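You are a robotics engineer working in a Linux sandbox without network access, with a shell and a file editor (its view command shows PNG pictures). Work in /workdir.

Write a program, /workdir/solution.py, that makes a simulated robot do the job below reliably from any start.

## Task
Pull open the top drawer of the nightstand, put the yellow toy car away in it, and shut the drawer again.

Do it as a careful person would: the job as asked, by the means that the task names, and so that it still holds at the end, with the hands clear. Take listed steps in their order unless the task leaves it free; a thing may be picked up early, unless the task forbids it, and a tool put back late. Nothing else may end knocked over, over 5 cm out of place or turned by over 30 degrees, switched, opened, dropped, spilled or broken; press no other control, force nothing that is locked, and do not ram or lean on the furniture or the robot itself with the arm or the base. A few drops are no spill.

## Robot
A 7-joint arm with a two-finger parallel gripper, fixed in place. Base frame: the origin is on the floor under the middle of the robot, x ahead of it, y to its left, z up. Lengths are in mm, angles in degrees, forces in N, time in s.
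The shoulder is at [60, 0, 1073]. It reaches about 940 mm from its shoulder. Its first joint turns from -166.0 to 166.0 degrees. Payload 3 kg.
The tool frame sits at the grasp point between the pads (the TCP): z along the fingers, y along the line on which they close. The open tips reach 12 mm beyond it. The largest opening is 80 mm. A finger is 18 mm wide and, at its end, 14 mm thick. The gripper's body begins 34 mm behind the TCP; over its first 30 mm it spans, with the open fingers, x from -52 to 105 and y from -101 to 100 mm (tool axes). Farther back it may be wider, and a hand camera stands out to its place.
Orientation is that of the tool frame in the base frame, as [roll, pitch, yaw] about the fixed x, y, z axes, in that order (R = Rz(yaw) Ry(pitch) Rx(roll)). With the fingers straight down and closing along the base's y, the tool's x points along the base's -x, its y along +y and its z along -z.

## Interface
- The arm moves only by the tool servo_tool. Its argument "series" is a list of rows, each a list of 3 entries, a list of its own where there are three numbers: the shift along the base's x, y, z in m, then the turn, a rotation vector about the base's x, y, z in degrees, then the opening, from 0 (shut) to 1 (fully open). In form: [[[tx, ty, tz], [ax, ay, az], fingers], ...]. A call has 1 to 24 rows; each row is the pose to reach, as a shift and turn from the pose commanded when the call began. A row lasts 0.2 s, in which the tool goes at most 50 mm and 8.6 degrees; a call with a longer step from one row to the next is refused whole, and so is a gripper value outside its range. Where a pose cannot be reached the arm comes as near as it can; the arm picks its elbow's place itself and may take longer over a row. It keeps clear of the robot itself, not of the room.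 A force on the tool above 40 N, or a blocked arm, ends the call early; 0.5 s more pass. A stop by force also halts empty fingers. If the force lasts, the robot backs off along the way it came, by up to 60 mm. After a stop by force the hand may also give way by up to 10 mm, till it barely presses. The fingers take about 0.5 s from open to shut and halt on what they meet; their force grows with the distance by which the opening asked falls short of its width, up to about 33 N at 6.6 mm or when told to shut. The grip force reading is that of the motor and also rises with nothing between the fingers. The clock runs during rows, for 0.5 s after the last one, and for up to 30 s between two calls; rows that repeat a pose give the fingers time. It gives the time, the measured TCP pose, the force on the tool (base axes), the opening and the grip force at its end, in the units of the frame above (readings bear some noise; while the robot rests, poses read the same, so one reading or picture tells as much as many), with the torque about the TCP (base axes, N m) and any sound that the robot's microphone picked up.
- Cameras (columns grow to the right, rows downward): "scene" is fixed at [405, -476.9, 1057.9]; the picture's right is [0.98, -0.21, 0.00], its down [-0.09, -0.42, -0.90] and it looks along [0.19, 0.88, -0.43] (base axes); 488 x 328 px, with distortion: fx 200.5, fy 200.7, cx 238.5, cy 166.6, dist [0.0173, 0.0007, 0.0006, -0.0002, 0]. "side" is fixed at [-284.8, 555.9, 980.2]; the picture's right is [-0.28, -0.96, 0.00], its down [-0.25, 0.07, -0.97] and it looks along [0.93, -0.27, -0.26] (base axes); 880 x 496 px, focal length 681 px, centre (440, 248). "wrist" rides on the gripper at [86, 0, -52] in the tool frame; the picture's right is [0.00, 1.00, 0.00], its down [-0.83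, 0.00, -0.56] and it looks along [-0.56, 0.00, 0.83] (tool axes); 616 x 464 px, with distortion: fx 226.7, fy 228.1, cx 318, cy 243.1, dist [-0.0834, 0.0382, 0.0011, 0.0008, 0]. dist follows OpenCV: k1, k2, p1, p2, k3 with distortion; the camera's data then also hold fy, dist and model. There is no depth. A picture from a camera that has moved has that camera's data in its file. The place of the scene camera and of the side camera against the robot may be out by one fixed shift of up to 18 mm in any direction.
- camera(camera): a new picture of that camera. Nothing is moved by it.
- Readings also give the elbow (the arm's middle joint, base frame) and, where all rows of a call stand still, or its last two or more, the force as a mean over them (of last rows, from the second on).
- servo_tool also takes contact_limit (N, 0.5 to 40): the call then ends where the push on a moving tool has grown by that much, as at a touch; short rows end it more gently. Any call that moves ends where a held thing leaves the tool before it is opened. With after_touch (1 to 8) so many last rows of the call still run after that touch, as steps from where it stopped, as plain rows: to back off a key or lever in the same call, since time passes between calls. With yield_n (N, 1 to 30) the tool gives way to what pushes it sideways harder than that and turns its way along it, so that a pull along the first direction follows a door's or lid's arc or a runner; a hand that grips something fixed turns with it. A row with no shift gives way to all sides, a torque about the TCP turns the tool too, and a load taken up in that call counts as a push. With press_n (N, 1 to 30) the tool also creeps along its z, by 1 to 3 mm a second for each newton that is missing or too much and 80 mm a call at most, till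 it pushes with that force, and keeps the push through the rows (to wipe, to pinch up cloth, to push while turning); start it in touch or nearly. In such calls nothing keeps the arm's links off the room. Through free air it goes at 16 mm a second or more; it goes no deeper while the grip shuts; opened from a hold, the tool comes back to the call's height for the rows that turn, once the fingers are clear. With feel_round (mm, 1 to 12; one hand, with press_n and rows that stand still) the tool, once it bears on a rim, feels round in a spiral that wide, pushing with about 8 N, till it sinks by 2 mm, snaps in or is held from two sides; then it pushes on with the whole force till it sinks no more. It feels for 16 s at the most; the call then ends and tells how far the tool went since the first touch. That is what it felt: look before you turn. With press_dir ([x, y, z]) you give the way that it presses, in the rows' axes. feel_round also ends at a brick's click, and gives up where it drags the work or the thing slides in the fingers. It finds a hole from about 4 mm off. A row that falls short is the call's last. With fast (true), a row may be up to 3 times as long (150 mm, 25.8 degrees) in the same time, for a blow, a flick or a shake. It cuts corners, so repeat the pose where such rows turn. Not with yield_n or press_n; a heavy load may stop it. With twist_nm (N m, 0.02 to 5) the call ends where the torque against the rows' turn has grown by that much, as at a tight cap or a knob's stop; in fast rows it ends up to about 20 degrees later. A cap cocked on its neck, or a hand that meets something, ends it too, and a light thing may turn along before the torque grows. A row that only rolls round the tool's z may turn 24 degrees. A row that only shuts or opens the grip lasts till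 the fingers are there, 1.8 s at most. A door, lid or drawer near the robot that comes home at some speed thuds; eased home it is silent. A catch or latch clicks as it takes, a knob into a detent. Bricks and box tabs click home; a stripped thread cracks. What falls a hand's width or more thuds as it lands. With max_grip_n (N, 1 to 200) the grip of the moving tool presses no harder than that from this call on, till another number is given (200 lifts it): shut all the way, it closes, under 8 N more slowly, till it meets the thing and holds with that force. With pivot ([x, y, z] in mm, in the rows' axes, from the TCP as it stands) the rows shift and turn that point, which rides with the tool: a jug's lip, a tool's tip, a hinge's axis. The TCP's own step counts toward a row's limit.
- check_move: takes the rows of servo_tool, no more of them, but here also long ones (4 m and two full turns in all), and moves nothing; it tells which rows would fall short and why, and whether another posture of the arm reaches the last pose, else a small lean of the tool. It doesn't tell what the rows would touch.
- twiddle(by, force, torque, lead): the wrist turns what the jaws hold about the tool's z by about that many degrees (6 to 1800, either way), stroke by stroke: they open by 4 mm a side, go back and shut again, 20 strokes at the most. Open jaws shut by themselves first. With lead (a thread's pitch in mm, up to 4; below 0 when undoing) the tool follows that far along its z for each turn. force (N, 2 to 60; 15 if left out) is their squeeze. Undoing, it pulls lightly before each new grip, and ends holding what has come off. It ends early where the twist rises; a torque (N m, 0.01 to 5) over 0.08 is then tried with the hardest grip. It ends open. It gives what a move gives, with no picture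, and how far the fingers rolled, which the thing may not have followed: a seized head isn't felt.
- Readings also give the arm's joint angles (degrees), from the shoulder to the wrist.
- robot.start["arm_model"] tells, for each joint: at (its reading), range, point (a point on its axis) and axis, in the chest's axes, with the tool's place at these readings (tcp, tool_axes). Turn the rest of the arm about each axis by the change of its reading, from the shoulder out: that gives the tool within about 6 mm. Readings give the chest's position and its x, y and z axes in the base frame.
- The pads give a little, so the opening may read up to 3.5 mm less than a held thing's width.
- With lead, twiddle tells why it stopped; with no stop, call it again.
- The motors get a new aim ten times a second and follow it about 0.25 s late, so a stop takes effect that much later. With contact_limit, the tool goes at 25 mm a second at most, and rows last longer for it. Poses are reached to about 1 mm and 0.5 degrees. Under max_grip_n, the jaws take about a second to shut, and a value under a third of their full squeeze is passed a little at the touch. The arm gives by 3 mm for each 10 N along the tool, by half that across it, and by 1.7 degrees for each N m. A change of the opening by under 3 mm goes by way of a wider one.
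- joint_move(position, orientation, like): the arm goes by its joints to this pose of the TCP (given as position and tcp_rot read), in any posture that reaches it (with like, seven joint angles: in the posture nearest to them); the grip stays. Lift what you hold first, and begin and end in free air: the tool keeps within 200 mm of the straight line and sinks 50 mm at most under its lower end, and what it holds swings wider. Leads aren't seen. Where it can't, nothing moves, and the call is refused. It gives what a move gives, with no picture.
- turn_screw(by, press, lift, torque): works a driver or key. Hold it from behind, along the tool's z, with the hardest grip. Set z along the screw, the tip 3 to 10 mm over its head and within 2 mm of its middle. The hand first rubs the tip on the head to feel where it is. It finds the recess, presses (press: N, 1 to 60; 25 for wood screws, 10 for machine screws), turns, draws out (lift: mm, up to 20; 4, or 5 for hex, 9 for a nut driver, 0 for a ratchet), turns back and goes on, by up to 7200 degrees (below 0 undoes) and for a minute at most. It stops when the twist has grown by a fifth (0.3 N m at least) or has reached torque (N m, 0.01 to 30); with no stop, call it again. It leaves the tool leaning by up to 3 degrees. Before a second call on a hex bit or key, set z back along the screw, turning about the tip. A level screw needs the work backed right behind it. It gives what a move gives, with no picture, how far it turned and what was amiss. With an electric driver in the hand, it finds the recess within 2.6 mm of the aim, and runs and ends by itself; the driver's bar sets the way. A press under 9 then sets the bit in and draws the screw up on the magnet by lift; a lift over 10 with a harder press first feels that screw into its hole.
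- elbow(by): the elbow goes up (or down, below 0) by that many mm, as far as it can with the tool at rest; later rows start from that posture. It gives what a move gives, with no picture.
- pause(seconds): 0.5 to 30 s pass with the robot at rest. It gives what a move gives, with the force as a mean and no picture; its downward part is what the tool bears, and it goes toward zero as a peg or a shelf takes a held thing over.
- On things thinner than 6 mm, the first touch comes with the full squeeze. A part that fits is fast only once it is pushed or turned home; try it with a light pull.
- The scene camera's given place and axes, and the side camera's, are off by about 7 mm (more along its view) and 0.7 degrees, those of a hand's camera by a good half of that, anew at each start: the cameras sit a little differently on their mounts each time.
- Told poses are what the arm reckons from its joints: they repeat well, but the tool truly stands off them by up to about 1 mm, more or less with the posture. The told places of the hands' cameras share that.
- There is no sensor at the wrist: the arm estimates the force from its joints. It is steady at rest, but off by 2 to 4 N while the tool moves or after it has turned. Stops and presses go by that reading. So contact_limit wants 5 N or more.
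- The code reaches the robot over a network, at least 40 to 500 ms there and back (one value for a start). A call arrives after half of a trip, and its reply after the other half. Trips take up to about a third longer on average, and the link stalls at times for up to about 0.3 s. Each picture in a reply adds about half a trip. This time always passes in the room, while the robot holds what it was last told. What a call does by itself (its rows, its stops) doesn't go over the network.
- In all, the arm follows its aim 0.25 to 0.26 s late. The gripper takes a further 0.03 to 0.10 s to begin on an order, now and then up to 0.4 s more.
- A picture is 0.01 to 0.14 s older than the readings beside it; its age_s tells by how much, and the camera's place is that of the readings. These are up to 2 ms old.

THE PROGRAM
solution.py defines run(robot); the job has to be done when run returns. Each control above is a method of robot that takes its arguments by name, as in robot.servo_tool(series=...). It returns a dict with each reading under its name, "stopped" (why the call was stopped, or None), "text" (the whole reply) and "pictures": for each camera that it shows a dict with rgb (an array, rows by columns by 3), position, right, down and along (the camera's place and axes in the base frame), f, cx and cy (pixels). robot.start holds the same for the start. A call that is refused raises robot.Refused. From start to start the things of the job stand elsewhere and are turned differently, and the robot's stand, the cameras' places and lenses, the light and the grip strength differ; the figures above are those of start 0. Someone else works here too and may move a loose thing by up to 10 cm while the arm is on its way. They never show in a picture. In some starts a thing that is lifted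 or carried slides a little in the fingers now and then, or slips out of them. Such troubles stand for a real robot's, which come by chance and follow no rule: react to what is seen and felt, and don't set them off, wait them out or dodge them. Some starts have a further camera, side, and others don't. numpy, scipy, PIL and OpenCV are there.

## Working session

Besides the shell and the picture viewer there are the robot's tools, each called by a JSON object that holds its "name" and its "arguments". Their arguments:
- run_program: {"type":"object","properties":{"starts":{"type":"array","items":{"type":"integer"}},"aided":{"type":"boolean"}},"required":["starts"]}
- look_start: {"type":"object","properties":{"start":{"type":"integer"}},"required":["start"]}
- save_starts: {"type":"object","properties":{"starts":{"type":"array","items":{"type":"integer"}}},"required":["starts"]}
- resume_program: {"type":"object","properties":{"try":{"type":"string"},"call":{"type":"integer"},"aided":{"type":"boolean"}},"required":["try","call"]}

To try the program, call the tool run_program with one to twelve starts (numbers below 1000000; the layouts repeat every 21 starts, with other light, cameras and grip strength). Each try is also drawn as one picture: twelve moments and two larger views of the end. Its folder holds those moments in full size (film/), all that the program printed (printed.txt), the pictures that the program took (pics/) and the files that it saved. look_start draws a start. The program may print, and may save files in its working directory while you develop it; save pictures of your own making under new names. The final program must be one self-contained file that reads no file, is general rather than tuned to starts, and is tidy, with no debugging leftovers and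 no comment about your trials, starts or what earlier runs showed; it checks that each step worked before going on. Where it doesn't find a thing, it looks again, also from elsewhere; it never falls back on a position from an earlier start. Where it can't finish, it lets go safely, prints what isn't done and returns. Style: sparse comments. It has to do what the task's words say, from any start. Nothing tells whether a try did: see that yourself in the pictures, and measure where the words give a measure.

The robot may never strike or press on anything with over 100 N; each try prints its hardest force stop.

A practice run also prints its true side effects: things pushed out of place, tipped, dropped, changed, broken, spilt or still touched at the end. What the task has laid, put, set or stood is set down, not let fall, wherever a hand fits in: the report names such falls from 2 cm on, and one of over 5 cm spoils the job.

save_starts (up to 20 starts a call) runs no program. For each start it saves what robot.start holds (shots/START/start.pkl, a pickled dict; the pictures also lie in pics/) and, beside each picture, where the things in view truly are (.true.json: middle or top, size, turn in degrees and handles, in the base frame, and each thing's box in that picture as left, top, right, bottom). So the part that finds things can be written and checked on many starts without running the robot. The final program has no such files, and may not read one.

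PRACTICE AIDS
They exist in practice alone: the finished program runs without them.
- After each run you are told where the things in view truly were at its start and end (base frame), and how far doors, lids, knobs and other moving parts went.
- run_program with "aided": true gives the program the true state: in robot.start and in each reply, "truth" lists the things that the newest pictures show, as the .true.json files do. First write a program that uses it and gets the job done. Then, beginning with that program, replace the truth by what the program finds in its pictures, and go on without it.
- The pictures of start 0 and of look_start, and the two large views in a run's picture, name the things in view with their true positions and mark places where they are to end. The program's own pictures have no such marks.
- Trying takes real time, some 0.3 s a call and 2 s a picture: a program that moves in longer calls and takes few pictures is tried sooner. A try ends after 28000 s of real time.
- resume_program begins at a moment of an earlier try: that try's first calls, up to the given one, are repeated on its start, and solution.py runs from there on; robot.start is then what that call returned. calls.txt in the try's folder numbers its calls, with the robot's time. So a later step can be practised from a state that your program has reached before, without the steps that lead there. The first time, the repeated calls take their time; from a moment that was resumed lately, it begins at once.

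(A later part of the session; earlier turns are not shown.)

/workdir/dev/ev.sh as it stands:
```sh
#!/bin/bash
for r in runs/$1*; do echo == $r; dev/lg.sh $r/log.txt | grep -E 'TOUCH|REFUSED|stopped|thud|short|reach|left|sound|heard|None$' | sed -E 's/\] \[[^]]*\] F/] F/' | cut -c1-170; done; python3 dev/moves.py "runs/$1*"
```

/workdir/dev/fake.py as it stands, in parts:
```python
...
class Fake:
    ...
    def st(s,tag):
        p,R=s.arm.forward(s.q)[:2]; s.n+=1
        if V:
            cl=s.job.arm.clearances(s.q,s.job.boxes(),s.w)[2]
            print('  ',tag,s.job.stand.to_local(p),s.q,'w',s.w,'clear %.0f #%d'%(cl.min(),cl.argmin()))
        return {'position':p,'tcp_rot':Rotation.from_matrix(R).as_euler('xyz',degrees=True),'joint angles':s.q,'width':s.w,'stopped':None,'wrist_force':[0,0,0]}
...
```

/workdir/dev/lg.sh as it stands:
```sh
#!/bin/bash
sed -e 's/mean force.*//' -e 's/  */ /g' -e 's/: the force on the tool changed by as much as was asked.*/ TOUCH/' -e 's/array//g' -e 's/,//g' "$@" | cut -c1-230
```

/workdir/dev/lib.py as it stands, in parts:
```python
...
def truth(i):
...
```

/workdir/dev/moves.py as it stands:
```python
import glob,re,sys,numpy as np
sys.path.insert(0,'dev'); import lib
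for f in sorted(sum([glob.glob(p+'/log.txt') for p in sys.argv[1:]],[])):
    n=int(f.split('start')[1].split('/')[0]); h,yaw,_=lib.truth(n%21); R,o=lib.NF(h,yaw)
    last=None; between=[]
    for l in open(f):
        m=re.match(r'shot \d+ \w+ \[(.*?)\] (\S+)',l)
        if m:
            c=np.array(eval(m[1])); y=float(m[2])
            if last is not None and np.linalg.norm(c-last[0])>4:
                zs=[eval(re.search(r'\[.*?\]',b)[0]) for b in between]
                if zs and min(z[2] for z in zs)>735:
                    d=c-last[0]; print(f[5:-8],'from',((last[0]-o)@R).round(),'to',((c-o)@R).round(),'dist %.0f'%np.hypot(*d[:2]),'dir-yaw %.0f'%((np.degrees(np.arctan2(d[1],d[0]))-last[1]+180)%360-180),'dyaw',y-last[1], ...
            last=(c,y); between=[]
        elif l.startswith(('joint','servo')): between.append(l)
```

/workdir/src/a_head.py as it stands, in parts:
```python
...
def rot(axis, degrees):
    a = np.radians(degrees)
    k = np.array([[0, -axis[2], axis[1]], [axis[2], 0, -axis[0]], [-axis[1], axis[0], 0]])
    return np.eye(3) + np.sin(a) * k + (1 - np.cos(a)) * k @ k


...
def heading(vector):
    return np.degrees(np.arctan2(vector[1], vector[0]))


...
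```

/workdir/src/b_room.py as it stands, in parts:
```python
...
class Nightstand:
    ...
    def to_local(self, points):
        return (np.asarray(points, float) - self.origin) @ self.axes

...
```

View /workdir/runs/020_start135/film.png

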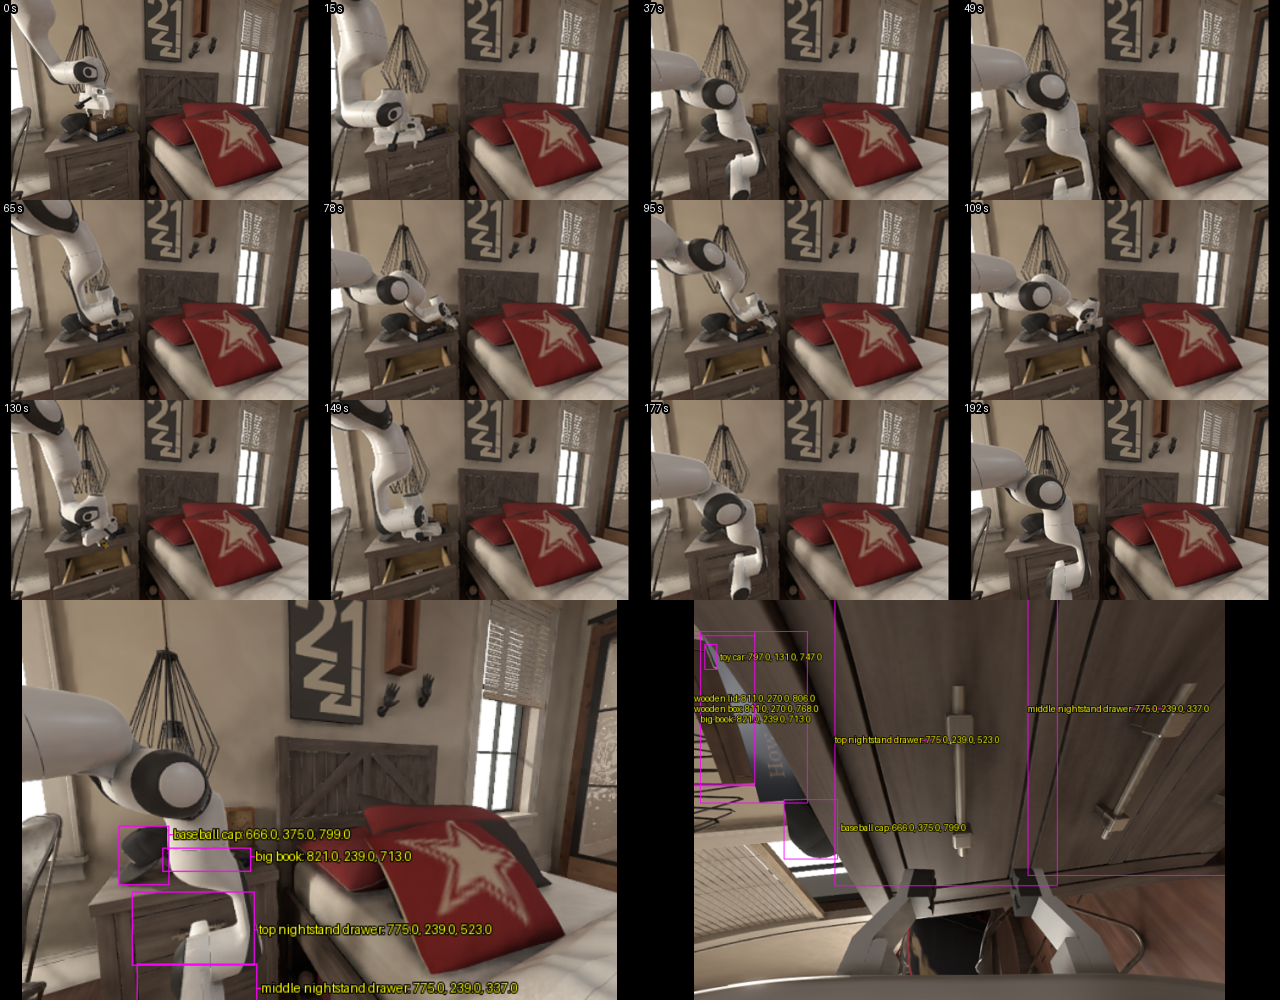

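{"name": "run_program", "arguments": {"starts": [137,138,139,140,141,142,143,144,145,146]}}

```text
start 137: the program ran to its end; ended at 132 s after 51 calls; force stops 0; side effects: none; picture: runs/021_start137/film.png
truly, at the start (base frame, mm): top nightstand drawer middle [917.0, 21.0, 523.0], slid to -0.0 (shut 0.0, open 250.0); toy car middle [889.0, -228.0, 703.0], turned -171.0 degrees; front wheel middle [846.0, -53.0, 742.0], turned to 0.0 degrees (shut 0.0, open 360.0); front wheel middle [888.0, -23.0, 821.0], turned to -0.0 degrees (shut 0.0, open 360.0); toy car middle [856.0, -72.0, 747.0], turned 118.0 degrees; toy car middle [901.0, -7.0, 826.0], turned -128.0 degrees; rear wheel middle [866.0, -90.0, 742.0], turned to 0.0 degrees (shut 0.0, open 360.0)
truly, at the end (base frame, mm): top nightstand drawer middle [917.0, 21.0, 523.0], slid to 0.2 (shut 0.0, open 250.0); toy car middle [983.0, -213.0, 703.0], turned -171.0 degrees; front wheel middle [846.0, -53.0, 742.0], turned to 0.0 degrees (shut 0.0, open 360.0); toy car middle [856.0, -72.0, 747.0], turned 118.0 degrees; middle nightstand drawer middle [917.0, 21.0, 337.0], slid to 0.0 (shut 0.0, open 250.0); big book middle [949.0, -12.0, 713.0], turned -65.0 degrees; front wheel middle [888.0, -23.0, 821.0], turned to -0.0 degrees (shut 0.0, open 360.0); toy car middle [901.0, -7.0, 826.0], turned -128.0 degrees; wooden box middle [964.0, 18.0, 768.0], turned -65.0 degrees; rear wheel middle [914.0, 10.0, 821.0], turned to -0.0 degrees (shut 0.0, open 360.0); wooden lid middle [964.0, 18.0, 806.0], turned -65.0 degrees; baseball cap middle [936.0, 194.0, 799.0], turned -155.0 degrees
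truly, parts that move: top nightstand drawer slides from 0 (shut) to 250 (open) mm: -0 at the start, -0 to 243.7 on the way, 0.2 at the end; front wheel turns from 0 (shut) to 360 (open) degrees: 0 at the start, 0 to 0 on the way, 0 at the end; front wheel turns from 0 (shut) to 360 (open) degrees: -0 at the start, -0 to -0 on the way, -0 at the end; rear wheel turns from 0 (shut) to 360 (open) degrees: 0 at the start, 0 to 0 on the way, -0 at the end; front wheel turns from 0 (shut) to 360 (open) degrees: -0 at the start, -0 to -0 on the way, 0 at the end; rear wheel turns from 0 (shut) to 360 (open) degrees: 0 at the start, 0 to 0 on the way, 0 at the end; rear wheel turns from 0 (shut) to 360 (open) degrees: -0 at the start, -0 to -0 on the way, -0 at the end; front wheel turns from 0 (shut) to 360 (open) degrees: 0 at the start, 0 to 0 on the way, 0 at the end
Gave up: the car is out of reach.
Not done: putting the car in the drawer.

start 138: the program ran to its end; ended at 198 s after 96 calls; force stops 0; side effects: none; picture: runs/021_start138/film.png
truly, at the start (base frame, mm): top nightstand drawer middle [775.0, 310.0, 523.0], slid to -0.0 (shut 0.0, open 250.0); toy car middle [926.0, 122.0, 703.0], turned 91.0 degrees
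truly, at the end (base frame, mm): top nightstand drawer middle [775.0, 310.0, 523.0], slid to -0.0 (shut 0.0, open 250.0); toy car middle [803.0, 314.0, 498.0], turned 2.0 degrees; rear wheel middle [782.0, 314.0, 492.0], turned to -120.9 degrees (shut 0.0, open 360.0); front wheel middle [777.0, 207.0, 742.0], turned to 0.0 degrees (shut 0.0, open 360.0); toy car middle [797.0, 201.0, 747.0], turned 163.0 degrees; rear wheel middle [817.0, 195.0, 742.0], turned to 0.0 degrees (shut 0.0, open 360.0); front wheel middle [824.0, 315.0, 492.0], turned to -84.5 degrees (shut 0.0, open 360.0); middle nightstand drawer middle [775.0, 309.0, 337.0], slid to 0.0 (shut 0.0, open 250.0); big book middle [821.0, 310.0, 713.0], turned -20.0 degrees; front wheel middle [786.0, 258.0, 821.0], turned to -0.0 degrees (shut 0.0, open 360.0); toy car middle [783.0, 279.0, 826.0], turned -83.0 degrees; wooden box middle [811.0, 341.0, 768.0], turned -20.0 degrees; wooden lid middle [811.0, 341.0, 806.0], turned -20.0 degrees; baseball cap middle [667.0, 446.0, 799.0], turned -110.0 degrees
truly, parts that move: top nightstand drawer slides from 0 (shut) to 250 (open) mm: -0 at the start, -0 to 244.7 on the way, -0 at the end; front wheel turns from 0 (shut) to 360 (open) degrees: -0 at the start, -0 to -0 on the way, -0 at the end; rear wheel turns from 0 (shut) to 360 (open) degrees: -0 at the start, -121.2 to -0 on the way, -120.8 at the end; front wheel turns from 0 (shut) to 360 (open) degrees: 0 at the start, 0 to 0 on the way, 0 at the end; rear wheel turns from 0 (shut) to 360 (open) degrees: -0 at the start, -0 to -0 on the way, -0 at the end; rear wheel turns from 0 (shut) to 360 (open) degrees: 0 at the start, 0 to 0 on the way, 0 at the end; front wheel turns from 0 (shut) to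 360 (open) degrees: 0 at the start, 0 to 0 on the way, 0 at the end; rear wheel turns from 0 (shut) to 360 (open) degrees: 0 at the start, 0 to 2.4 on the way, 2.4 at the end

start 139: the program ran to its end; ended at 218 s after 109 calls; force stops 0; side effects: none; picture: runs/021_start139/film.png
truly, at the start (base frame, mm): top nightstand drawer middle [867.0, 71.0, 523.0], slid to -0.0 (shut 0.0, open 250.0); toy car middle [836.0, -167.0, 703.0], turned 11.0 degrees
truly, at the end (base frame, mm): top nightstand drawer middle [867.0, 71.0, 523.0], slid to -0.0 (shut 0.0, open 250.0); toy car middle [892.0, 106.0, 498.0], turned 44.0 degrees; front wheel middle [796.0, -3.0, 742.0], turned to 0.0 degrees (shut 0.0, open 360.0); toy car middle [806.0, -22.0, 747.0], turned 118.0 degrees; middle nightstand drawer middle [867.0, 71.0, 337.0], slid to 0.0 (shut 0.0, open 250.0); big book middle [899.0, 38.0, 713.0], turned -65.0 degrees; front wheel middle [838.0, 27.0, 821.0], turned to -0.0 degrees (shut 0.0, open 360.0); toy car middle [851.0, 43.0, 826.0], turned -128.0 degrees; wooden box middle [914.0, 67.0, 768.0], turned -65.0 degrees; rear wheel middle [864.0, 60.0, 821.0], turned to -0.0 degrees (shut 0.0, open 360.0); wooden lid middle [914.0, 67.0, 806.0], turned -65.0 degrees; baseball cap middle [886.0, 244.0, 799.0], turned -155.0 degrees
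truly, parts that move: top nightstand drawer slides from 0 (shut) to 250 (open) mm: -0 at the start, -0 to 243.6 on the way, -0 at the end; front wheel turns from 0 (shut) to 360 (open) degrees: -0 at the start, -0 to -0 on the way, -0 at the end; rear wheel turns from 0 (shut) to 360 (open) degrees: -0 at the start, -657.3 to -0 on the way, -0 at the end; front wheel turns from 0 (shut) to 360 (open) degrees: 0 at the start, 0 to 0 on the way, 0 at the end; rear wheel turns from 0 (shut) to 360 (open) degrees: 0 at the start, 0 to 0 on the way, 0 at the end; rear wheel turns from 0 (shut) to 360 (open) degrees: -0 at the start, -0 to -0 on the way, -0 at the end; front wheel turns from 0 (shut) to 360 (open) degrees: 0 at the start, 0 to 0 on the way, 0 at the end; rear wheel turns from 0 (shut) to 360 (open) degrees: 0 at the start, 0 to 0 on the way, 0 at the end

start 140: the program ran to its end; ended at 122 s after 49 calls; force stops 0; side effects: none; picture: runs/021_start140/film.png
truly, at the start (base frame, mm): top nightstand drawer middle [628.0, -669.0, 523.0], slid to -0.0 (shut 0.0, open 250.0); toy car middle [423.0, -789.0, 703.0], turned 143.0 degrees; front wheel middle [576.0, -679.0, 821.0], turned to -0.0 degrees (shut 0.0, open 360.0); front wheel middle [526.0, -671.0, 742.0], turned to 0.0 degrees (shut 0.0, open 360.0); toy car middle [597.0, -677.0, 826.0], turned -173.0 degrees; rear wheel middle [618.0, -674.0, 821.0], turned to -0.0 degrees (shut 0.0, open 360.0); toy car middle [519.0, -691.0, 747.0], turned 73.0 degrees; baseball cap middle [764.0, -560.0, 799.0], turned 160.0 degrees; rear wheel middle [513.0, -711.0, 742.0], turned to 0.0 degrees (shut 0.0, open 360.0)
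truly, at the end (base frame, mm): top nightstand drawer middle [628.0, -669.0, 523.0], slid to -0.0 (shut 0.0, open 250.0); toy car middle [476.0, -829.0, 703.0], turned 143.0 degrees; front wheel middle [526.0, -671.0, 742.0], turned to 0.0 degrees (shut 0.0, open 360.0); toy car middle [519.0, -691.0, 747.0], turned 73.0 degrees; rear wheel middle [513.0, -711.0, 742.0], turned to 0.0 degrees (shut 0.0, open 360.0); middle nightstand drawer middle [628.0, -668.0, 337.0], slid to 0.0 (shut 0.0, open 250.0); big book middle [628.0, -715.0, 713.0], turned -110.0 degrees; front wheel middle [576.0, -679.0, 821.0], turned to -0.0 degrees (shut 0.0, open 360.0); front wheel middle [460.0, -817.0, 697.0], turned to -644.3 degrees (shut 0.0, open 360.0); toy car middle [597.0, -677.0, 826.0], turned -173.0 degrees; wooden box middle [659.0, -705.0, 768.0], turned -110.0 degrees; rear wheel middle [618.0, -674.0, 821.0], turned to -0.0 degrees (shut 0.0, open 360.0); rear wheel middle [493.0, -842.0, 697.0], turned to -642.6 degrees (shut 0.0, open 360.0); wooden lid middle [659.0, -705.0, 806.0], turned -110.0 degrees; baseball cap middle [764.0, -560.0, 799.0], turned 160.0 degrees
truly, parts that move: top nightstand drawer slides from 0 (shut) to 250 (open) mm: -0 at the start, -0 to 244.1 on the way, -0 at the end; front wheel turns from 0 (shut) to 360 (open) degrees: -0 at the start, -0 to -0 on the way, -0 at the end; front wheel turns from 0 (shut) to 360 (open) degrees: 0 at the start, 0 to 0 on the way, 0 at the end; rear wheel turns from 0 (shut) to 360 (open) degrees: -0 at the start, -0 to -0 on the way, -0 at the end; rear wheel turns from 0 (shut) to 360 (open) degrees: 0 at the start, 0 to 0 on the way, 0 at the end; front wheel turns from 0 (shut) to 360 (open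) degrees: 0 at the start, 0 to 0 on the way, 0 at the end; rear wheel turns from 0 (shut) to 360 (open) degrees: 0 at the start, 0 to 0 on the way, 0 at the end; middle nightstand drawer slides from 0 (shut) to 250 (open) mm: 0 at the start, 0 to 0 on the way, 0 at the end
Gave up: the car is out of reach.
Not done: putting the car in the drawer.

start 141: the program ran to its end; ended at 134 s after 67 calls; force stops 0; side effects: none; picture: runs/021_start141/film.png
truly, at the start (base frame, mm): top nightstand drawer middle [967.0, -29.0, 523.0], slid to -0.0 (shut 0.0, open 250.0); toy car middle [852.0, -272.0, 703.0], turned 164.0 degrees
truly, at the end (base frame, mm): top nightstand drawer middle [967.0, -29.0, 523.0], slid to 0.0 (shut 0.0, open 250.0); toy car middle [987.0, -54.0, 498.0], turned 136.0 degrees; front wheel middle [972.0, -40.0, 492.0], turned to 14.2 degrees (shut 0.0, open 360.0); toy car middle [906.0, -122.0, 747.0], turned 118.0 degrees; middle nightstand drawer middle [967.0, -29.0, 337.0], slid to 0.0 (shut 0.0, open 250.0); big book middle [999.0, -62.0, 713.0], turned -65.0 degrees; front wheel middle [938.0, -73.0, 821.0], turned to -0.0 degrees (shut 0.0, open 360.0); toy car middle [951.0, -57.0, 826.0], turned -128.0 degrees; wooden box middle [1014.0, -32.0, 768.0], turned -65.0 degrees; rear wheel middle [964.0, -40.0, 821.0], turned to -0.0 degrees (shut 0.0, open 360.0); wooden lid middle [1014.0, -32.0, 806.0], turned -65.0 degrees; baseball cap middle [986.0, 144.0, 799.0], turned -155.0 degrees
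truly, parts that move: top nightstand drawer slides from 0 (shut) to 250 (open) mm: -0 at the start, -0 to 243.4 on the way, 0 at the end; front wheel turns from 0 (shut) to 360 (open) degrees: -0 at the start, -0 to -0 on the way, -0 at the end; rear wheel turns from 0 (shut) to 360 (open) degrees: -0 at the start, -34.7 to -0 on the way, -0 at the end; front wheel turns from 0 (shut) to 360 (open) degrees: 0 at the start, 0 to 0 on the way, 0 at the end; front wheel turns from 0 (shut) to 360 (open) degrees: 0 at the start, 0 to 0 on the way, 0 at the end; rear wheel turns from 0 (shut) to 360 (open) degrees: 0 at the start, 0 to 0 on the way, 0 at the end; rear wheel turns from 0 (shut) to 360 (open) degrees: -0 at the start, -0 to -0 on the way, -0 at the end; rear wheel turns from 0 (shut) to 360 (open) degrees: 0 at the start, -0.3 to 0 on the way, -0.3 at the end

start 142: the program ran to its end; ended at 159 s after 73 calls; force stops 0; side effects: none; picture: runs/021_start142/film.png
truly, at the start (base frame, mm): top nightstand drawer middle [775.0, 310.0, 523.0], slid to -0.0 (shut 0.0, open 250.0); toy car middle [887.0, 105.0, 703.0], turned -131.0 degrees; baseball cap middle [667.0, 446.0, 799.0], turned -110.0 degrees; toy car middle [783.0, 279.0, 826.0], turned -83.0 degrees; rear wheel middle [780.0, 300.0, 821.0], turned to -0.0 degrees (shut 0.0, open 360.0); front wheel middle [786.0, 258.0, 821.0], turned to -0.0 degrees (shut 0.0, open 360.0); front wheel middle [777.0, 207.0, 742.0], turned to 0.0 degrees (shut 0.0, open 360.0); wooden lid middle [811.0, 341.0, 806.0], turned -20.0 degrees; toy car middle [797.0, 201.0, 747.0], turned 163.0 degrees
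truly, at the end (base frame, mm): top nightstand drawer middle [775.0, 310.0, 523.0], slid to -0.0 (shut 0.0, open 250.0); toy car middle [807.0, 310.0, 498.0], turned -179.0 degrees; front wheel middle [786.0, 309.0, 492.0], turned to 75.6 degrees (shut 0.0, open 360.0); front wheel middle [777.0, 207.0, 742.0], turned to 0.0 degrees (shut 0.0, open 360.0); toy car middle [797.0, 201.0, 747.0], turned 163.0 degrees; rear wheel middle [817.0, 195.0, 742.0], turned to 0.0 degrees (shut 0.0, open 360.0); rear wheel middle [828.0, 310.0, 492.0], turned to -71.2 degrees (shut 0.0, open 360.0); middle nightstand drawer middle [775.0, 309.0, 337.0], slid to 0.0 (shut 0.0, open 250.0); big book middle [821.0, 310.0, 713.0], turned -20.0 degrees; front wheel middle [786.0, 258.0, 821.0], turned to -0.0 degrees (shut 0.0, open 360.0); toy car middle [783.0, 279.0, 826.0], turned -83.0 degrees; wooden box middle [811.0, 341.0, 768.0], turned -20.0 degrees; rear wheel middle [780.0, 300.0, 821.0], turned to -0.0 degrees (shut 0.0, open 360.0); wooden lid middle [811.0, 341.0, 806.0], turned -20.0 degrees; baseball cap middle [667.0, 446.0, 799.0], turned -110.0 degrees
truly, parts that move: top nightstand drawer slides from 0 (shut) to 250 (open) mm: -0 at the start, -0 to 244.1 on the way, -0 at the end; rear wheel turns from 0 (shut) to 360 (open) degrees: -0 at the start, -71.5 to -0 on the way, -71.5 at the end; front wheel turns from 0 (shut) to 360 (open) degrees: -0 at the start, -0 to -0 on the way, -0 at the end; front wheel turns from 0 (shut) to 360 (open) degrees: 0 at the start, 0 to 0 on the way, 0 at the end; rear wheel turns from 0 (shut) to 360 (open) degrees: -0 at the start, -0 to -0 on the way, -0 at the end; rear wheel turns from 0 (shut) to 360 (open) degrees: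 0 at the start, 0 to 0 on the way, 0 at the end; front wheel turns from 0 (shut) to 360 (open) degrees: 0 at the start, 0 to 0.7 on the way, 0.7 at the end; rear wheel turns from 0 (shut) to 360 (open) degrees: 0 at the start, 0 to 0 on the way, 0 at the end

start 143: the program ran to its end; ended at 260 s after 121 calls; force stops 0; side effects: none; picture: runs/021_start143/film.png
truly, at the start (base frame, mm): top nightstand drawer middle [867.0, 71.0, 523.0], slid to -0.0 (shut 0.0, open 250.0); toy car middle [917.0, -174.0, 703.0], turned -119.0 degrees; front wheel middle [838.0, 27.0, 821.0], turned to -0.0 degrees (shut 0.0, open 360.0); toy car middle [851.0, 43.0, 826.0], turned -128.0 degrees; front wheel middle [796.0, -3.0, 742.0], turned to 0.0 degrees (shut 0.0, open 360.0); toy car middle [806.0, -22.0, 747.0], turned 118.0 degrees; rear wheel middle [864.0, 60.0, 821.0], turned to -0.0 degrees (shut 0.0, open 360.0); rear wheel middle [816.0, -40.0, 742.0], turned to 0.0 degrees (shut 0.0, open 360.0); wooden lid middle [914.0, 67.0, 806.0], turned -65.0 degrees; wooden box middle [914.0, 67.0, 768.0], turned -65.0 degrees; baseball cap middle [886.0, 244.0, 799.0], turned -155.0 degrees
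truly, at the end (base frame, mm): top nightstand drawer middle [867.0, 71.0, 523.0], slid to -0.0 (shut 0.0, open 250.0); toy car middle [891.0, 46.0, 498.0], turned -44.0 degrees; rear wheel middle [876.0, 60.0, 492.0], turned to -83.9 degrees (shut 0.0, open 360.0); front wheel middle [796.0, -3.0, 742.0], turned to 0.0 degrees (shut 0.0, open 360.0); toy car middle [806.0, -22.0, 747.0], turned 118.0 degrees; rear wheel middle [816.0, -40.0, 742.0], turned to 0.0 degrees (shut 0.0, open 360.0); front wheel middle [906.0, 31.0, 492.0], turned to 86.4 degrees (shut 0.0, open 360.0); middle nightstand drawer middle [867.0, 71.0, 337.0], slid to 0.0 (shut 0.0, open 250.0); big book middle [899.0, 38.0, 713.0], turned -65.0 degrees; front wheel middle [838.0, 27.0, 821.0], turned to -0.0 degrees (shut 0.0, open 360.0); toy car middle [851.0, 43.0, 826.0], turned -128.0 degrees; wooden box middle [914.0, 67.0, 768.0], turned -65.0 degrees; rear wheel middle [864.0, 60.0, 821.0], turned to -0.0 degrees (shut 0.0, open 360.0); wooden lid middle [914.0, 67.0, 806.0], turned -65.0 degrees; baseball cap middle [886.0, 244.0, 799.0], turned -155.0 degrees
truly, parts that move: top nightstand drawer slides from 0 (shut) to 250 (open) mm: -0 at the start, -0 to 243.5 on the way, -0 at the end; front wheel turns from 0 (shut) to 360 (open) degrees: -0 at the start, -0 to -0 on the way, -0 at the end; front wheel turns from 0 (shut) to 360 (open) degrees: 0 at the start, 0 to 0 on the way, 0 at the end; rear wheel turns from 0 (shut) to 360 (open) degrees: -0 at the start, -0 to -0 on the way, -0 at the end; rear wheel turns from 0 (shut) to 360 (open) degrees: 0 at the start, 0 to 0 on the way, 0 at the end; rear wheel turns from 0 (shut) to 360 (open) degrees: -0 at the start,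 -81 to -0 on the way, -81 at the end; front wheel turns from 0 (shut) to 360 (open) degrees: 0 at the start, 0 to 0 on the way, 0 at the end; rear wheel turns from 0 (shut) to 360 (open) degrees: 0 at the start, 0 to 0 on the way, 0 at the end

start 144: the program ran to its end; ended at 137 s after 73 calls; force stops 0; side effects: none; picture: runs/021_start144/film.png
truly, at the start (base frame, mm): top nightstand drawer middle [867.0, 71.0, 523.0], slid to -0.0 (shut 0.0, open 250.0); toy car middle [890.0, -160.0, 703.0], turned 5.0 degrees; star cushion middle [289.0, -605.0, 755.0]
truly, at the end (base frame, mm): top nightstand drawer middle [867.0, 71.0, 523.0], slid to 0.1 (shut 0.0, open 250.0); toy car middle [889.0, 120.0, 498.0], turned 33.0 degrees; toy car middle [806.0, -22.0, 747.0], turned 118.0 degrees; middle nightstand drawer middle [867.0, 71.0, 337.0], slid to 0.0 (shut 0.0, open 250.0); big book middle [899.0, 38.0, 713.0], turned -65.0 degrees; toy car middle [851.0, 43.0, 826.0], turned -128.0 degrees; wooden box middle [914.0, 68.0, 768.0], turned -65.0 degrees; wooden lid middle [914.0, 68.0, 806.0], turned -65.0 degrees; baseball cap middle [886.0, 244.0, 799.0], turned -155.0 degrees
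truly, parts that move: top nightstand drawer slides from 0 (shut) to 250 (open) mm: -0 at the start, -0 to 244 on the way, 0.1 at the end; front wheel turns from 0 (shut) to 360 (open) degrees: -0 at the start, -0 to -0 on the way, -0 at the end; front wheel turns from 0 (shut) to 360 (open) degrees: 0 at the start, 0 to 0 on the way, 0 at the end; front wheel turns from 0 (shut) to 360 (open) degrees: 0 at the start, 0 to 68.5 on the way, 67.9 at the end; rear wheel turns from 0 (shut) to 360 (open) degrees: 0 at the start, -43.6 to 0 on the way, -43 at the end; middle nightstand drawer slides from 0 (shut) to 250 (open) mm: 0 at the start, 0 to 0 on the way, 0 at the end; bottom nightstand drawer slides from 0 (shut) to 250 (open) mm: -0 at the start, -0 to -0 on the way, -0 at the end; watch strap turns from 0 (shut) to 80 (open) degrees: -0 at the start, -0 to -0 on the way, -0 at the end

start 145: the program ran to its end; ended at 145 s after 72 calls; force stops 0; side effects: none; picture: runs/021_start145/film.png
truly, at the start (base frame, mm): top nightstand drawer middle [668.0, 628.0, 523.0], slid to -0.0 (shut 0.0, open 250.0); toy car middle [800.0, 413.0, 703.0], turned -144.0 degrees; front wheel middle [671.0, 526.0, 742.0], turned to 0.0 degrees (shut 0.0, open 360.0); toy car middle [691.0, 520.0, 747.0], turned 163.0 degrees; rear wheel middle [711.0, 513.0, 742.0], turned to 0.0 degrees (shut 0.0, open 360.0); front wheel middle [679.0, 576.0, 821.0], turned to -0.0 degrees (shut 0.0, open 360.0)
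truly, at the end (base frame, mm): top nightstand drawer middle [668.0, 628.0, 523.0], slid to 0.4 (shut 0.0, open 250.0); toy car middle [639.0, 685.0, 498.0], turned -92.0 degrees; toy car middle [691.0, 520.0, 747.0], turned 163.0 degrees; middle nightstand drawer middle [668.0, 628.0, 337.0], slid to 0.0 (shut 0.0, open 250.0); big book middle [715.0, 628.0, 713.0], turned -20.0 degrees; front wheel middle [679.0, 576.0, 821.0], turned to -0.1 degrees (shut 0.0, open 360.0); toy car middle [677.0, 597.0, 826.0], turned -83.0 degrees; wooden box middle [705.0, 659.0, 768.0], turned -20.0 degrees; rear wheel middle [674.0, 618.0, 821.0], turned to -0.1 degrees (shut 0.0, open 360.0); wooden lid middle [705.0, 659.0, 806.0], turned -20.0 degrees; baseball cap middle [560.0, 764.0, 799.0], turned -110.0 degrees
truly, parts that move: top nightstand drawer slides from 0 (shut) to 250 (open) mm: -0 at the start, -0 to 243.7 on the way, 0.4 at the end; front wheel turns from 0 (shut) to 360 (open) degrees: 0 at the start, 0 to 0 on the way, 0 at the end; rear wheel turns from 0 (shut) to 360 (open) degrees: 0 at the start, -6.4 to 0 on the way, -0.1 at the end; front wheel turns from 0 (shut) to 360 (open) degrees: -0 at the start, -0.1 to -0 on the way, -0.1 at the end; front wheel turns from 0 (shut) to 360 (open) degrees: -0 at the start, -0.1 to 63.8 on the way, -0.1 at the end; rear wheel turns from 0 (shut) to 360 (open) degrees: 0 at the start, 0 to 0.1 on the way, 0.1 at the end; rear wheel turns from 0 (shut) to 360 (open) degrees: -0 at the start, -0.1 to -0 on the way, -0.1 at the end; front wheel turns from 0 (shut) to 360 (open) degrees: 0 at the start, 0 to 0 on the way, 0 at the end

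start 146: the program ran to its end; ended at 144 s after 73 calls; force stops 0; side effects: none; picture: runs/021_start146/film.png
truly, at the start (base frame, mm): top nightstand drawer middle [633.0, 734.0, 523.0], slid to -0.0 (shut 0.0, open 250.0); toy car middle [732.0, 491.0, 703.0], turned 83.0 degrees; front wheel middle [636.0, 632.0, 742.0], turned to 0.0 degrees (shut 0.0, open 360.0); front wheel middle [644.0, 682.0, 821.0], turned to -0.0 degrees (shut 0.0, open 360.0); toy car middle [656.0, 625.0, 747.0], turned 163.0 degrees; toy car middle [642.0, 703.0, 826.0], turned -83.0 degrees; rear wheel middle [676.0, 619.0, 742.0], turned to 0.0 degrees (shut 0.0, open 360.0); rear wheel middle [729.0, 471.0, 697.0], turned to 0.0 degrees (shut 0.0, open 360.0); rear wheel middle [639.0, 724.0, 821.0], turned to -0.0 degrees (shut 0.0, open 360.0); front wheel middle [734.0, 512.0, 697.0], turned to 0.0 degrees (shut 0.0, open 360.0)
truly, at the end (base frame, mm): top nightstand drawer middle [633.0, 734.0, 523.0], slid to 0.0 (shut 0.0, open 250.0); toy car middle [636.0, 765.0, 498.0], turned 64.0 degrees; front wheel middle [636.0, 632.0, 742.0], turned to 0.0 degrees (shut 0.0, open 360.0); rear wheel middle [627.0, 747.0, 492.0], turned to -71.4 degrees (shut 0.0, open 360.0); toy car middle [656.0, 625.0, 747.0], turned 163.0 degrees; rear wheel middle [676.0, 619.0, 742.0], turned to 0.0 degrees (shut 0.0, open 360.0); front wheel middle [646.0, 784.0, 492.0], turned to 101.5 degrees (shut 0.0, open 360.0); big book middle [679.0, 734.0, 713.0], turned -20.0 degrees; middle nightstand drawer middle [633.0, 734.0, 337.0], slid to 0.0 (shut 0.0, open 250.0); front wheel middle [644.0, 682.0, 821.0], turned to -0.0 degrees (shut 0.0, open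 360.0); toy car middle [642.0, 703.0, 826.0], turned -83.0 degrees; rear wheel middle [639.0, 724.0, 821.0], turned to -0.0 degrees (shut 0.0, open 360.0); wooden box middle [670.0, 765.0, 768.0], turned -20.0 degrees; wooden lid middle [670.0, 765.0, 806.0], turned -20.0 degrees; baseball cap middle [525.0, 870.0, 799.0], turned -110.0 degrees
truly, parts that move: top nightstand drawer slides from 0 (shut) to 250 (open) mm: -0 at the start, -0 to 243.4 on the way, 0 at the end; front wheel turns from 0 (shut) to 360 (open) degrees: 0 at the start, 0 to 0 on the way, 0 at the end; front wheel turns from 0 (shut) to 360 (open) degrees: -0 at the start, -0 to -0 on the way, -0 at the end; rear wheel turns from 0 (shut) to 360 (open) degrees: 0 at the start, 0 to 0 on the way, 0 at the end; rear wheel turns from 0 (shut) to 360 (open) degrees: 0 at the start, 0 to 0 on the way, 0 at the end; rear wheel turns from 0 (shut) to 360 (open) degrees: -0 at the start, -0 to -0 on the way, -0 at the end; front wheel turns from 0 (shut) to 360 (open) degrees: 0 at the start, 0 to 0 on the way, 0 at the end; middle nightstand drawer slides from 0 (shut) to 250 (open) mm: 0 at the start, 0 to 0 on the way, 0 at the end
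```

```bash
cd /workdir && dev/ev.sh 021 2>&1 | cut -c1-200 | head -70; for s in 137 140; do echo == $s; dev/lg.sh runs/021_start$s/log.txt | sed -n '24,62p' | cut -c1-170; done
```

```text
== runs/021_start137
== runs/021_start138
servo 74.2 [905.7 79.2 724.9] F [1.0 0.9 1.9] w 80.0 0.0 stopped in row 19 TOUCH
servo 96.1 [842.9 56.6 725.0] F [-0.2 -0.5 0.8] w 80.0 0.0 stopped in row 20 TOUCH
servo 147.9 [624.7 141.6 508.2] F [1.8 -1.0 1.2] w 26.4 38.4 stopped in row 19 TOUCH
== runs/021_start139
## car_on_top None
servo 78.7 [897.5 -184.1 724.1] F [-0.1 1.4 1.1] w 80.0 0.1 stopped in row 19 TOUCH
servo 99.6 [829.5 -178.1 724.7] F [1.5 1.5 0.8] w 80.0 0.1 stopped in row 18 TOUCH
servo 126.1 [768.0 -125.1 724.8] F [-0.7 0.5 0.5] w 80.0 0.0 stopped in row 19 TOUCH
servo 172.3 [644.9 102.1 508.8] F [2.3 0.3 -0.5] w 26.6 41.8 stopped in row 20 TOUCH
== runs/021_start140
== runs/021_start141
servo 89.4 [745.2 -56.1 508.6] F [-0.6 -0.9 -1.3] w 26.2 43.6 stopped in row 20 TOUCH
== runs/021_start142
servo 108.7 [629.8 137.3 507.7] F [-0.6 -0.5 -0.9] w 26.8 27.2 stopped in row 22 TOUCH
servo 149.2 [660.7 196.9 541.0] F [-3.2 -2.4 -8.1] w 10.2 26.5 heard: thud
== runs/021_start143
servo 82.2 [888.1 -202.1 724.1] F [-1.3 -0.7 -0.3] w 80.0 0.0 stopped in row 18 TOUCH
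joint 121.4 [767.6 -163.0 737.8] F [1.1 0.5 -1.1] w 0.0 21.3 stopped: the held thing left the tool; the commanded pose is now the measured one
## car_on_top None
servo 160.0 [839.5 -174.6 724.6] F [0.1 -0.5 0.8] w 80.0 0.0 stopped in row 19 TOUCH
servo 205.0 [644.0 49.6 505.3] F [-0.7 -1.1 1.3] w 26.7 26.4 stopped in row 19 TOUCH
== runs/021_start144
servo 88.4 [642.6 114.8 511.6] F [0.2 -0.8 -0.2] w 26.4 35.6 stopped in row 20 TOUCH
servo 129.8 [708.9 70.5 541.3] F [-4.8 -3.5 1.5] w 10.4 35.8 heard: thud
== runs/021_start145
servo 93.0 [467.4 514.8 512.6] F [0.6 -0.3 0.8] w 26.6 38.8 stopped in row 19 TOUCH
== runs/021_start146
servo 100.3 [464.0 590.4 515.6] F [0.2 -0.8 0.3] w 26.5 27.8 stopped in row 16 TOUCH
servo 140.7 [533.6 599.2 543.2] F [-1.3 -2.3 -0.1] w 10.3 28.4 stopped in row 6 TOUCH
== 137
joint 57.5 [399.6 53.9 608.4] [ 9 48 -1 135 -48 21 -86] F [3.9 1.1 -1.7] w 40.3 0.0 
joint 60.6 [603.0 19.5 780.3] [ 5 33 -3 140 -1 -20 -176] F [4.7 3.2 -0.6] w 40.3 0.0 
shot 5 wrist 
joint 63.1 [790.1 -178.6 865.6] [ -16 42 2 102 -9 2 -172] F [4.7 2.5 -2.2] w 40.3 0.1 
shot 6 wrist 
## car_on_top (([ 133.4 -246.3 701. ]) -172)
## plan_grasp (([-11. 89. -9. 38. 57. 24. 115.]) 2.4)
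## plan_press (([ -16. 82. -0. 40. -20. 43. -127.]) ([ 854.2 -254.3 724.4]) 0)
servo 68.8 [790.2 -178.1 865.6] [ -16 42 2 102 -9 2 -172] F [4.5 2.5 -2.0] w 80.0 0.0 
joint 71.1 [843.9 -239.2 762.6] [ -15 70 0 58 -22 39 -124] F [3.9 2.6 0.0] w 80.0 0.1 
shot 7 wrist 
## car_on_top (([ 230.  -231.3 701. ]) -168)
## plan_grasp (([-22. 92. 19. 36. 28. 18. 105.]) 23.0)
servo 82.0 [843.7 -239.3 762.5] [ -15 70 0 58 -22 38 -124] F [3.5 1.9 -1.4] w 40.0 0.0 
joint 84.0 [863.0 -185.5 867.5] [ -12 54 -2 75 -6 24 -135] F [4.0 1.6 -1.7] w 40.0 0.1 
joint 85.8 [763.7 -62.9 805.2] [ -4 43 -1 108 -4 2 -155] F [5.6 0.5 0.3] w 40.0 0.1 
joint 87.7 [602.5 19.8 779.8] [ 3 33 -1 140 0 -21 -178] F [5.7 1.6 -0.8] w 40.0 0.0 
joint 94.6 [405.9 51.9 611.3] [ 7 48 0 135 -46 19 -91] F [5.8 1.6 -1.7] w 40.0 0.0 
joint 97.6 [353.4 -72.3 573.8] [ 13 63 -1 130 -90 58 -6] F [3.1 3.8 -1.4] w 40.0 0.0 
joint 100.5 [459.9 -34.6 560.6] [ 18 78 0 125 -134 98 81] F [-0.1 1.0 0.1] w 40.0 0.1 
joint 102.0 [479.8 25.1 545.9] [ 18 82 0 122 -150 106 100] F [1.0 0.6 0.9] w 40.0 0.0 
servo 104.1 [513.5 18.9 541.7] [ 18 81 -2 118 -152 101 100] F [-0.4 0.9 0.4] w 40.0 0.0 
servo 106.4 [513.3 19.0 541.3] [ 18 81 -2 118 -152 100 100] F [0.3 0.1 -0.3] w 10.2 28.9 
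servo 108.1 [524.7 19.1 541.5] [ 18 81 -2 117 -152 99 99] F [-4.3 -0.5 0.1] w 10.2 30.0 
servo 113.5 [738.3 19.1 541.0] [ 15 88 -9 79 -155 68 91] F [-3.8 -4.2 0.1] w 10.2 30.2 
servo 115.6 [751.1 19.2 541.1] [ 14 89 -9 76 -155 66 91] F [-4.6 -4.4 -1.2] w 10.2 30.1 
servo 117.6 [753.1 19.3 541.1] [ 14 89 -9 75 -155 66 90] F [-2.3 -3.1 0.8] w 10.2 30.1 
servo 119.5 [754.9 19.1 541.2] [ 14 90 -9 74 -155 66 90] F [-1.4 -3.2 -0.3] w 10.2 30.3 
servo 121.5 [757.0 19.1 541.1] [ 14 90 -9 74 -155 65 90] F [-2.0 -3.8 0.0] w 10.2 29.9 
servo 123.5 [757.3 19.1 541.1] [ 14 90 -9 74 -155 65 90] F [-7.4 -3.4 2.6] w 10.2 30.7 
servo 125.4 [757.3 19.1 541.1] [ 14 90 -9 74 -155 65 90] F [-12.6 -3.2 5.6] w 10.2 29.8 
servo 127.4 [757.3 19.1 541.1] [ 14 90 -9 74 -155 65 90] F [-18.1 -4.5 8.6] w 10.2 29.9 
servo 129.1 [757.4 19.4 540.5] [ 14 90 -9 74 -155 65 90] F [0.9 -0.6 1.3] w 40.3 0.2 
servo 130.3 [729.5 26.8 545.9] [ 16 86 -9 82 -155 70 92] F [2.3 -1.3 0.3] w 40.3 0.1 
## leave_handle 0
joint 131.8 [648.4 26.5 545.9] [ 16 82 -5 100 -156 83 94] F [2.3 -0.9 0.9] w 40.3 0.2 
== 140
joint 56.4 [406.2 -447.3 780.0] [ -55 35 -2 135 -22 -18 -170] F [-2.5 5.2 6.0] w 40.3 0.1 
shot 5 wrist 
joint 58.8 [406.1 -716.5 865.9] [ -67 48 2 90 -6 8 -175] F [-3.2 4.7 5.8] w 40.3 0.0 
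shot 6 wrist 
## car_on_top (([ 99.9 -228.8 701. ]) 188)
## plan_grasp (([-70. 91. 12. 36. 35. 20. 114.]) 2.7)
## plan_press (([ -66. 83. -1. 40. -23. 38. -127.]) ([ 378.9 -781.1 724.2]) 0)
servo 63.7 [406.4 -716.2 866.0] [ -66 48 2 90 -6 8 -175] F [-3.7 4.1 5.2] w 80.0 0.1 
joint 65.9 [382.7 -764.0 760.2] [ -65 71 -1 58 -25 33 -123] F [-1.6 3.7 4.9] w 80.0 0.1 
shot 7 wrist 
## car_on_top (([ 168.3 -218.9 701. ]) 190)
## plan_grasp (([-70. 94. 16. 32. 29. 15. 114.]) 16.9)
servo 75.8 [383.2 -763.5 761.0] [ -65 71 -1 58 -26 33 -123] F [-2.0 3.9 5.3] w 40.0 0.0 
joint 77.4 [394.4 -720.6 775.8] [ -66 60 1 79 -26 18 -136] F [-2.1 4.4 5.1] w 40.0 0.1 
joint 79.1 [423.6 -591.4 768.1] [ -63 47 1 107 -24 0 -153] F [-3.0 3.4 5.6] w 40.0 0.0 
joint 80.8 [405.8 -448.6 780.1] [ -56 35 -1 135 -20 -18 -171] F [-2.9 3.2 5.6] w 40.0 0.1 
joint 85.7 [295.2 -390.4 686.4] [ -60 40 -2 142 -15 -12 -159] F [-2.7 4.6 4.2] w 40.0 0.0 
joint 89.3 [183.5 -267.1 581.9] [-65 53 -1 135 38 25 -78] F [0.6 0.0 1.2] w 40.0 0.1 
joint 92.0 [293.6 -203.0 556.7] [-67 67 -1 127 94 63 1] F [0.9 -0.3 -3.3] w 40.0 0.0 
joint 94.7 [314.5 -363.8 546.2] [-73 80 1 120 145 99 79] F [0.9 0.8 -0.2] w 40.0 0.0 
servo 96.9 [342.3 -385.1 541.9] [-72 81 4 115 147 95 79] F [0.5 -0.3 1.0] w 40.0 0.1 
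servo 99.5 [342.4 -384.9 541.1] [-72 81 4 115 147 94 79] F [-1.2 0.9 0.1] w 10.4 19.9 
servo 101.2 [350.9 -393.3 541.0] [-75 81 6 113 145 91 78] F [-2.9 2.5 -0.9] w 10.4 20.5 
servo 106.4 [501.1 -543.8 540.9] [-68 91 14 72 149 62 87] F [-4.3 -0.3 0.2] w 10.4 19.4 
servo 108.7 [511.2 -553.6 540.9] [-67 93 14 68 149 60 88] F [-4.9 -0.7 -0.7] w 10.4 20.3 
servo 110.5 [512.3 -555.0 540.9] [-67 93 14 67 149 59 88] F [-3.7 -0.2 2.0] w 10.4 20.2 
servo 112.4 [513.6 -556.4 541.0] [-67 93 14 67 149 59 88] F [-4.3 -0.9 -1.2] w 10.4 20.7 
servo 114.3 [515.1 -557.7 541.0] [-66 94 14 66 149 59 89] F [-3.9 -0.7 0.5] w 10.4 20.7 
servo 116.1 [515.1 -557.8 541.0] [-66 94 14 66 149 58 89] F [-9.1 4.1 0.1] w 10.4 20.2 
servo 118.0 [515.2 -557.8 541.0] [-66 94 14 66 149 58 89] F [-12.0 8.1 1.9] w 10.4 20.5 
servo 119.7 [515.1 -557.8 541.0] [-66 94 14 66 149 59 89] F [-0.4 -0.2 -0.5] w 40.3 0.0 
servo 120.8 [491.9 -538.8 546.4] [-70 89 14 76 149 63 86] F [-0.3 -1.4 -0.4] w 40.3 0.1 
## leave_handle 0.21879434536013997
joint 122.2 [434.8 -484.0 546.0] [-65 82 5 95 154 79 88] F [0.9 -0.9 0.4] w 40.3 0.1 
```

```bash
cd /workdir && cat dev/moves.py dev/far.py; python3 dev/moves.py "runs/0*" | cut -c1-220
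```

```text
import glob,re,sys,numpy as np
sys.path.insert(0,'dev'); import lib
for f in sorted(sum([glob.glob(p+'/log.txt') for p in sys.argv[1:]],[])):
    n=int(f.split('start')[1].split('/')[0]); h,yaw,_=lib.truth(n%21); R,o=lib.NF(h,yaw)
    last=None; between=[]
    for l in open(f):
        m=re.match(r'shot \d+ \w+ \[(.*?)\] (\S+)',l)
        if m:
            c=np.array(eval(m[1])); y=float(m[2])
            if last is not None and np.linalg.norm(c-last[0])>4:
                zs=[eval(re.search(r'\[.*?\]',b)[0]) for b in between]
                if zs and min(z[2] for z in zs)>735:
                    d=c-last[0]; print(f[5:-8],'from',((last[0]-o)@R).round(),'to',((c-o)@R).round(),'dist %.0f'%np.hypot(*d[:2]),'dir-yaw %.0f'%((np.degrees(np.arctan2(d[1],d[0]))-last[1]+180)%360-180),'dyaw',y-last[1],'tcp dists',[round(np.linalg.norm(z-last[0])) for z in zs],'z',zs[-1][2])
            last=(c,y); between=[]
        elif l.startswith(('joint','servo')): between.append(l)
import sys; sys.path.insert(0,'dev')
from fake import *
L=[(4,(252,-211,24)),(4,(262,-207,24)),(4,(235,-218,24)),(4,(215,-226,24)),(13,(228,-219,11)),(9,(185,-224,12)),(14,(150,-223,8)),(11,(190,-240,9)),(18,(260,-224,5)),(0,(170,-232,21))]
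for i,c in L[int(sys.argv[1])::2]: trial(i,c)
006_start12 from [  98. -233.  704.] to [  94. -230.  703.] dist 5 dir-yaw 103 dyaw -1.0 tcp dists [79] z 764.0
009_start46 from [ 166. -248.  703.] to [ 257. -208.  703.] dist 99 dir-yaw -0 dyaw 0.0 tcp dists [214, 119, 77] z 762.4
016_start76 from [ 130. -238.  703.] to [ 199. -224.  703.] dist 70 dir-yaw 0 dyaw 0.0 tcp dists [193, 50] z 748.7
016_start82 from [ 102. -245.  703.] to [ 137. -250.  703.] dist 36 dir-yaw 180 dyaw 0.0 tcp dists [182, 43] z 741.6
017_start86 from [  44. -243.  703.] to [ 103. -223.  703.] dist 62 dir-yaw 180 dyaw 0.0 tcp dists [170, 105, 51] z 750.0
017_start87 from [  78. -261.  703.] to [ 249. -294.   42.] dist 174 dir-yaw -177 dyaw 143.0 tcp dists [178, 74] z 760.2
017_start87 from [ 249. -294.   42.] to [  54. -343.    8.] dist 200 dir-yaw -115 dyaw 114.0 tcp dists [856] z 866.0
018_start87 from [  78. -261.  703.] to [ 193. -315.  128.] dist 127 dir-yaw 169 dyaw 82.0 tcp dists [89] z 784.3
```

```bash
cd /workdir && cat > dev/dist.py <<'EOF'
import sys; sys.path.insert(0,'dev')
from fake import *
tot={}
for i in range(21):
    h,yaw,c=lib.truth(i); r=Fake(i); a=r.arm; st=Nightstand(h[0],h[1],np.degrees(yaw))
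    m=np.array([*c['centre'][:2],701.]); al=rot(Z,c['yaw'])@X; al=al*np.sign(al@(m-a.shoulder))
    row=[]
    for d in (0,35,50,65,80,100):
        p=m+al*d; row.append('%3.0f'%np.hypot(*(p-a.shoulder)[:2]))
    print(i,' '.join(row),st.to_local(m)[:2],st.to_local(m+al*100)[:2],'ang to radial %.0f'%((heading(al)-heading(m-a.shoulder)+180)%360-180),'local %.0f'%(heading(al)-st.yaw),a.shoulder)
    for d in range(30,101):
        p=m+al*d; rr=np.hypot(*(p-a.shoulder)[:2])
        for k in (900,915,925,930,935,940,950,960): tot[k]=tot.get(k,0)+(rr>k)/71/21
print(tot)
print(a.points,a.joint_axes,a.low,a.high,a.zero,a.zero_tcp)
EOF
OMP_NUM_THREADS=1 python3 dev/dist.py
```

```text
0 860 889 901 913 925 942 [ 112. -254.] [ 206. -218.] ang to radial 37 local 21 [  60.   -0. 1073.]
1 826 858 872 887 901 920 [ 160. -251.] [ 243. -307.] ang to radial -21 local -34 [  60.   -0. 1073.]
2 772 801 814 826 839 856 [  44. -243.] [ 139. -210.] ang to radial 36 local 19 [  60.    0. 1073.]
3 865 900 915 930 945 965 [  78. -261.] [ 176. -285.] ang to radial -1 local -14 [  60.    0. 1073.]
4 831 860 872 884 897 914 [ 166. -248.] [ 257. -207.] ang to radial 36 local 24 [  60.   -0. 1073.]
5 797 806 811 815 820 827 [  66. -250.] [  48. -348.] ang to radial -76 local -100 [  60.    0. 1073.]
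6 845 875 888 900 913 931 [  62. -248.] [ 161. -245.] ang to radial 33 local 2 [  60.    0. 1073.]
7 848 850 851 852 854 857 [ 157. -243.] [ 128. -339.] ang to radial -88 local -107 [  60.    0. 1073.]
8 784 789 791 794 797 801 [  55. -247.] [  94. -155.] ang to radial 84 local 67 [  60.    0. 1073.]
9 876 898 907 917 927 940 [ 155. -230.] [ 253. -209.] ang to radial 52 local 12 [  60.    0. 1073.]
10 776 801 811 822 833 848 [  98. -242.] [ 143. -331.] ang to radial -46 local -63 [  60.    0. 1073.]
11 860 892 906 919 933 952 [ 133. -249.] [ 232. -233.] ang to radial 24 local 9 [  60.   -0. 1073.]
12 874 879 882 885 888 892 [ 135. -240.] [ 205. -168.] ang to radial 83 local 46 [  60.    0. 1073.]
13 794 826 840 854 868 887 [ 130. -238.] [ 228. -219.] ang to radial 23 local 11 [  60.    0. 1073.]
14 869 900 913 926 940 958 [ 101. -230.] [ 200. -216.] ang to radial 28 local 8 [  60.    0. 1073.]
15 837 872 887 902 917 937 [  46. -243.] [ 142. -271.] ang to radial 3 local -16 [  60.    0. 1073.]
16 833 860 871 883 895 910 [  95. -224.] [ 195. -217.] ang to radial 42 local 4 [  60.    0. 1073.]
17 874 886 891 896 902 910 [ 211. -245.] [ 259. -158.] ang to radial 72 local 61 [  60.    0. 1073.]
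18 845 879 893 908 922 942 [ 184. -231.] [ 284. -222.] ang to radial 16 local 5 [  60.    0. 1073.]
19 847 882 897 912 927 947 [ 102. -245.] [ 201. -260.] ang to radial 7 local -9 [  60.    0. 1073.]
20 833 857 868 879 890 904 [  60. -241.] [ 139. -180.] ang to radial 47 local 38 [  60.    0. 1073.]
{900: np.float64(0.3688799463447351), 915: np.float64(0.21395036887994812), 925: np.float64(0.1421864520456073), 930: np.float64(0.10798122065727697), 935: np.float64(0.0778001341381623), 940: np.float64(0.04828973843058349), 950: np.float64(0.01810865191146881), 960: np.float64(0.004024144869215291)}
[[  60.    0. 1073.]
 [  60.    0. 1073.]
 [  40.  -73. 1380.]
 [  61.    4. 1400.]
 [ 147.  329. 1196.]
 [ 147.  329. 1196.]
 [ 169.  414. 1089.]] [[ 0.  0.  1.]
 [-1.  0.  0.]
 [-0. -0.  1.]
 [-1.  0. -0.]
 [ 0.  1. -1.]
 [-1.  0. -0.]
 [ 0. -0. -1.]] [-164.  -99. -164.    6. -164.  -33. -209.] [164.  99. 164. 174. 164. 179. 119.] [ 75. -14.   0. 147.   0.  47.  75.] [169. 414. 989.]
```

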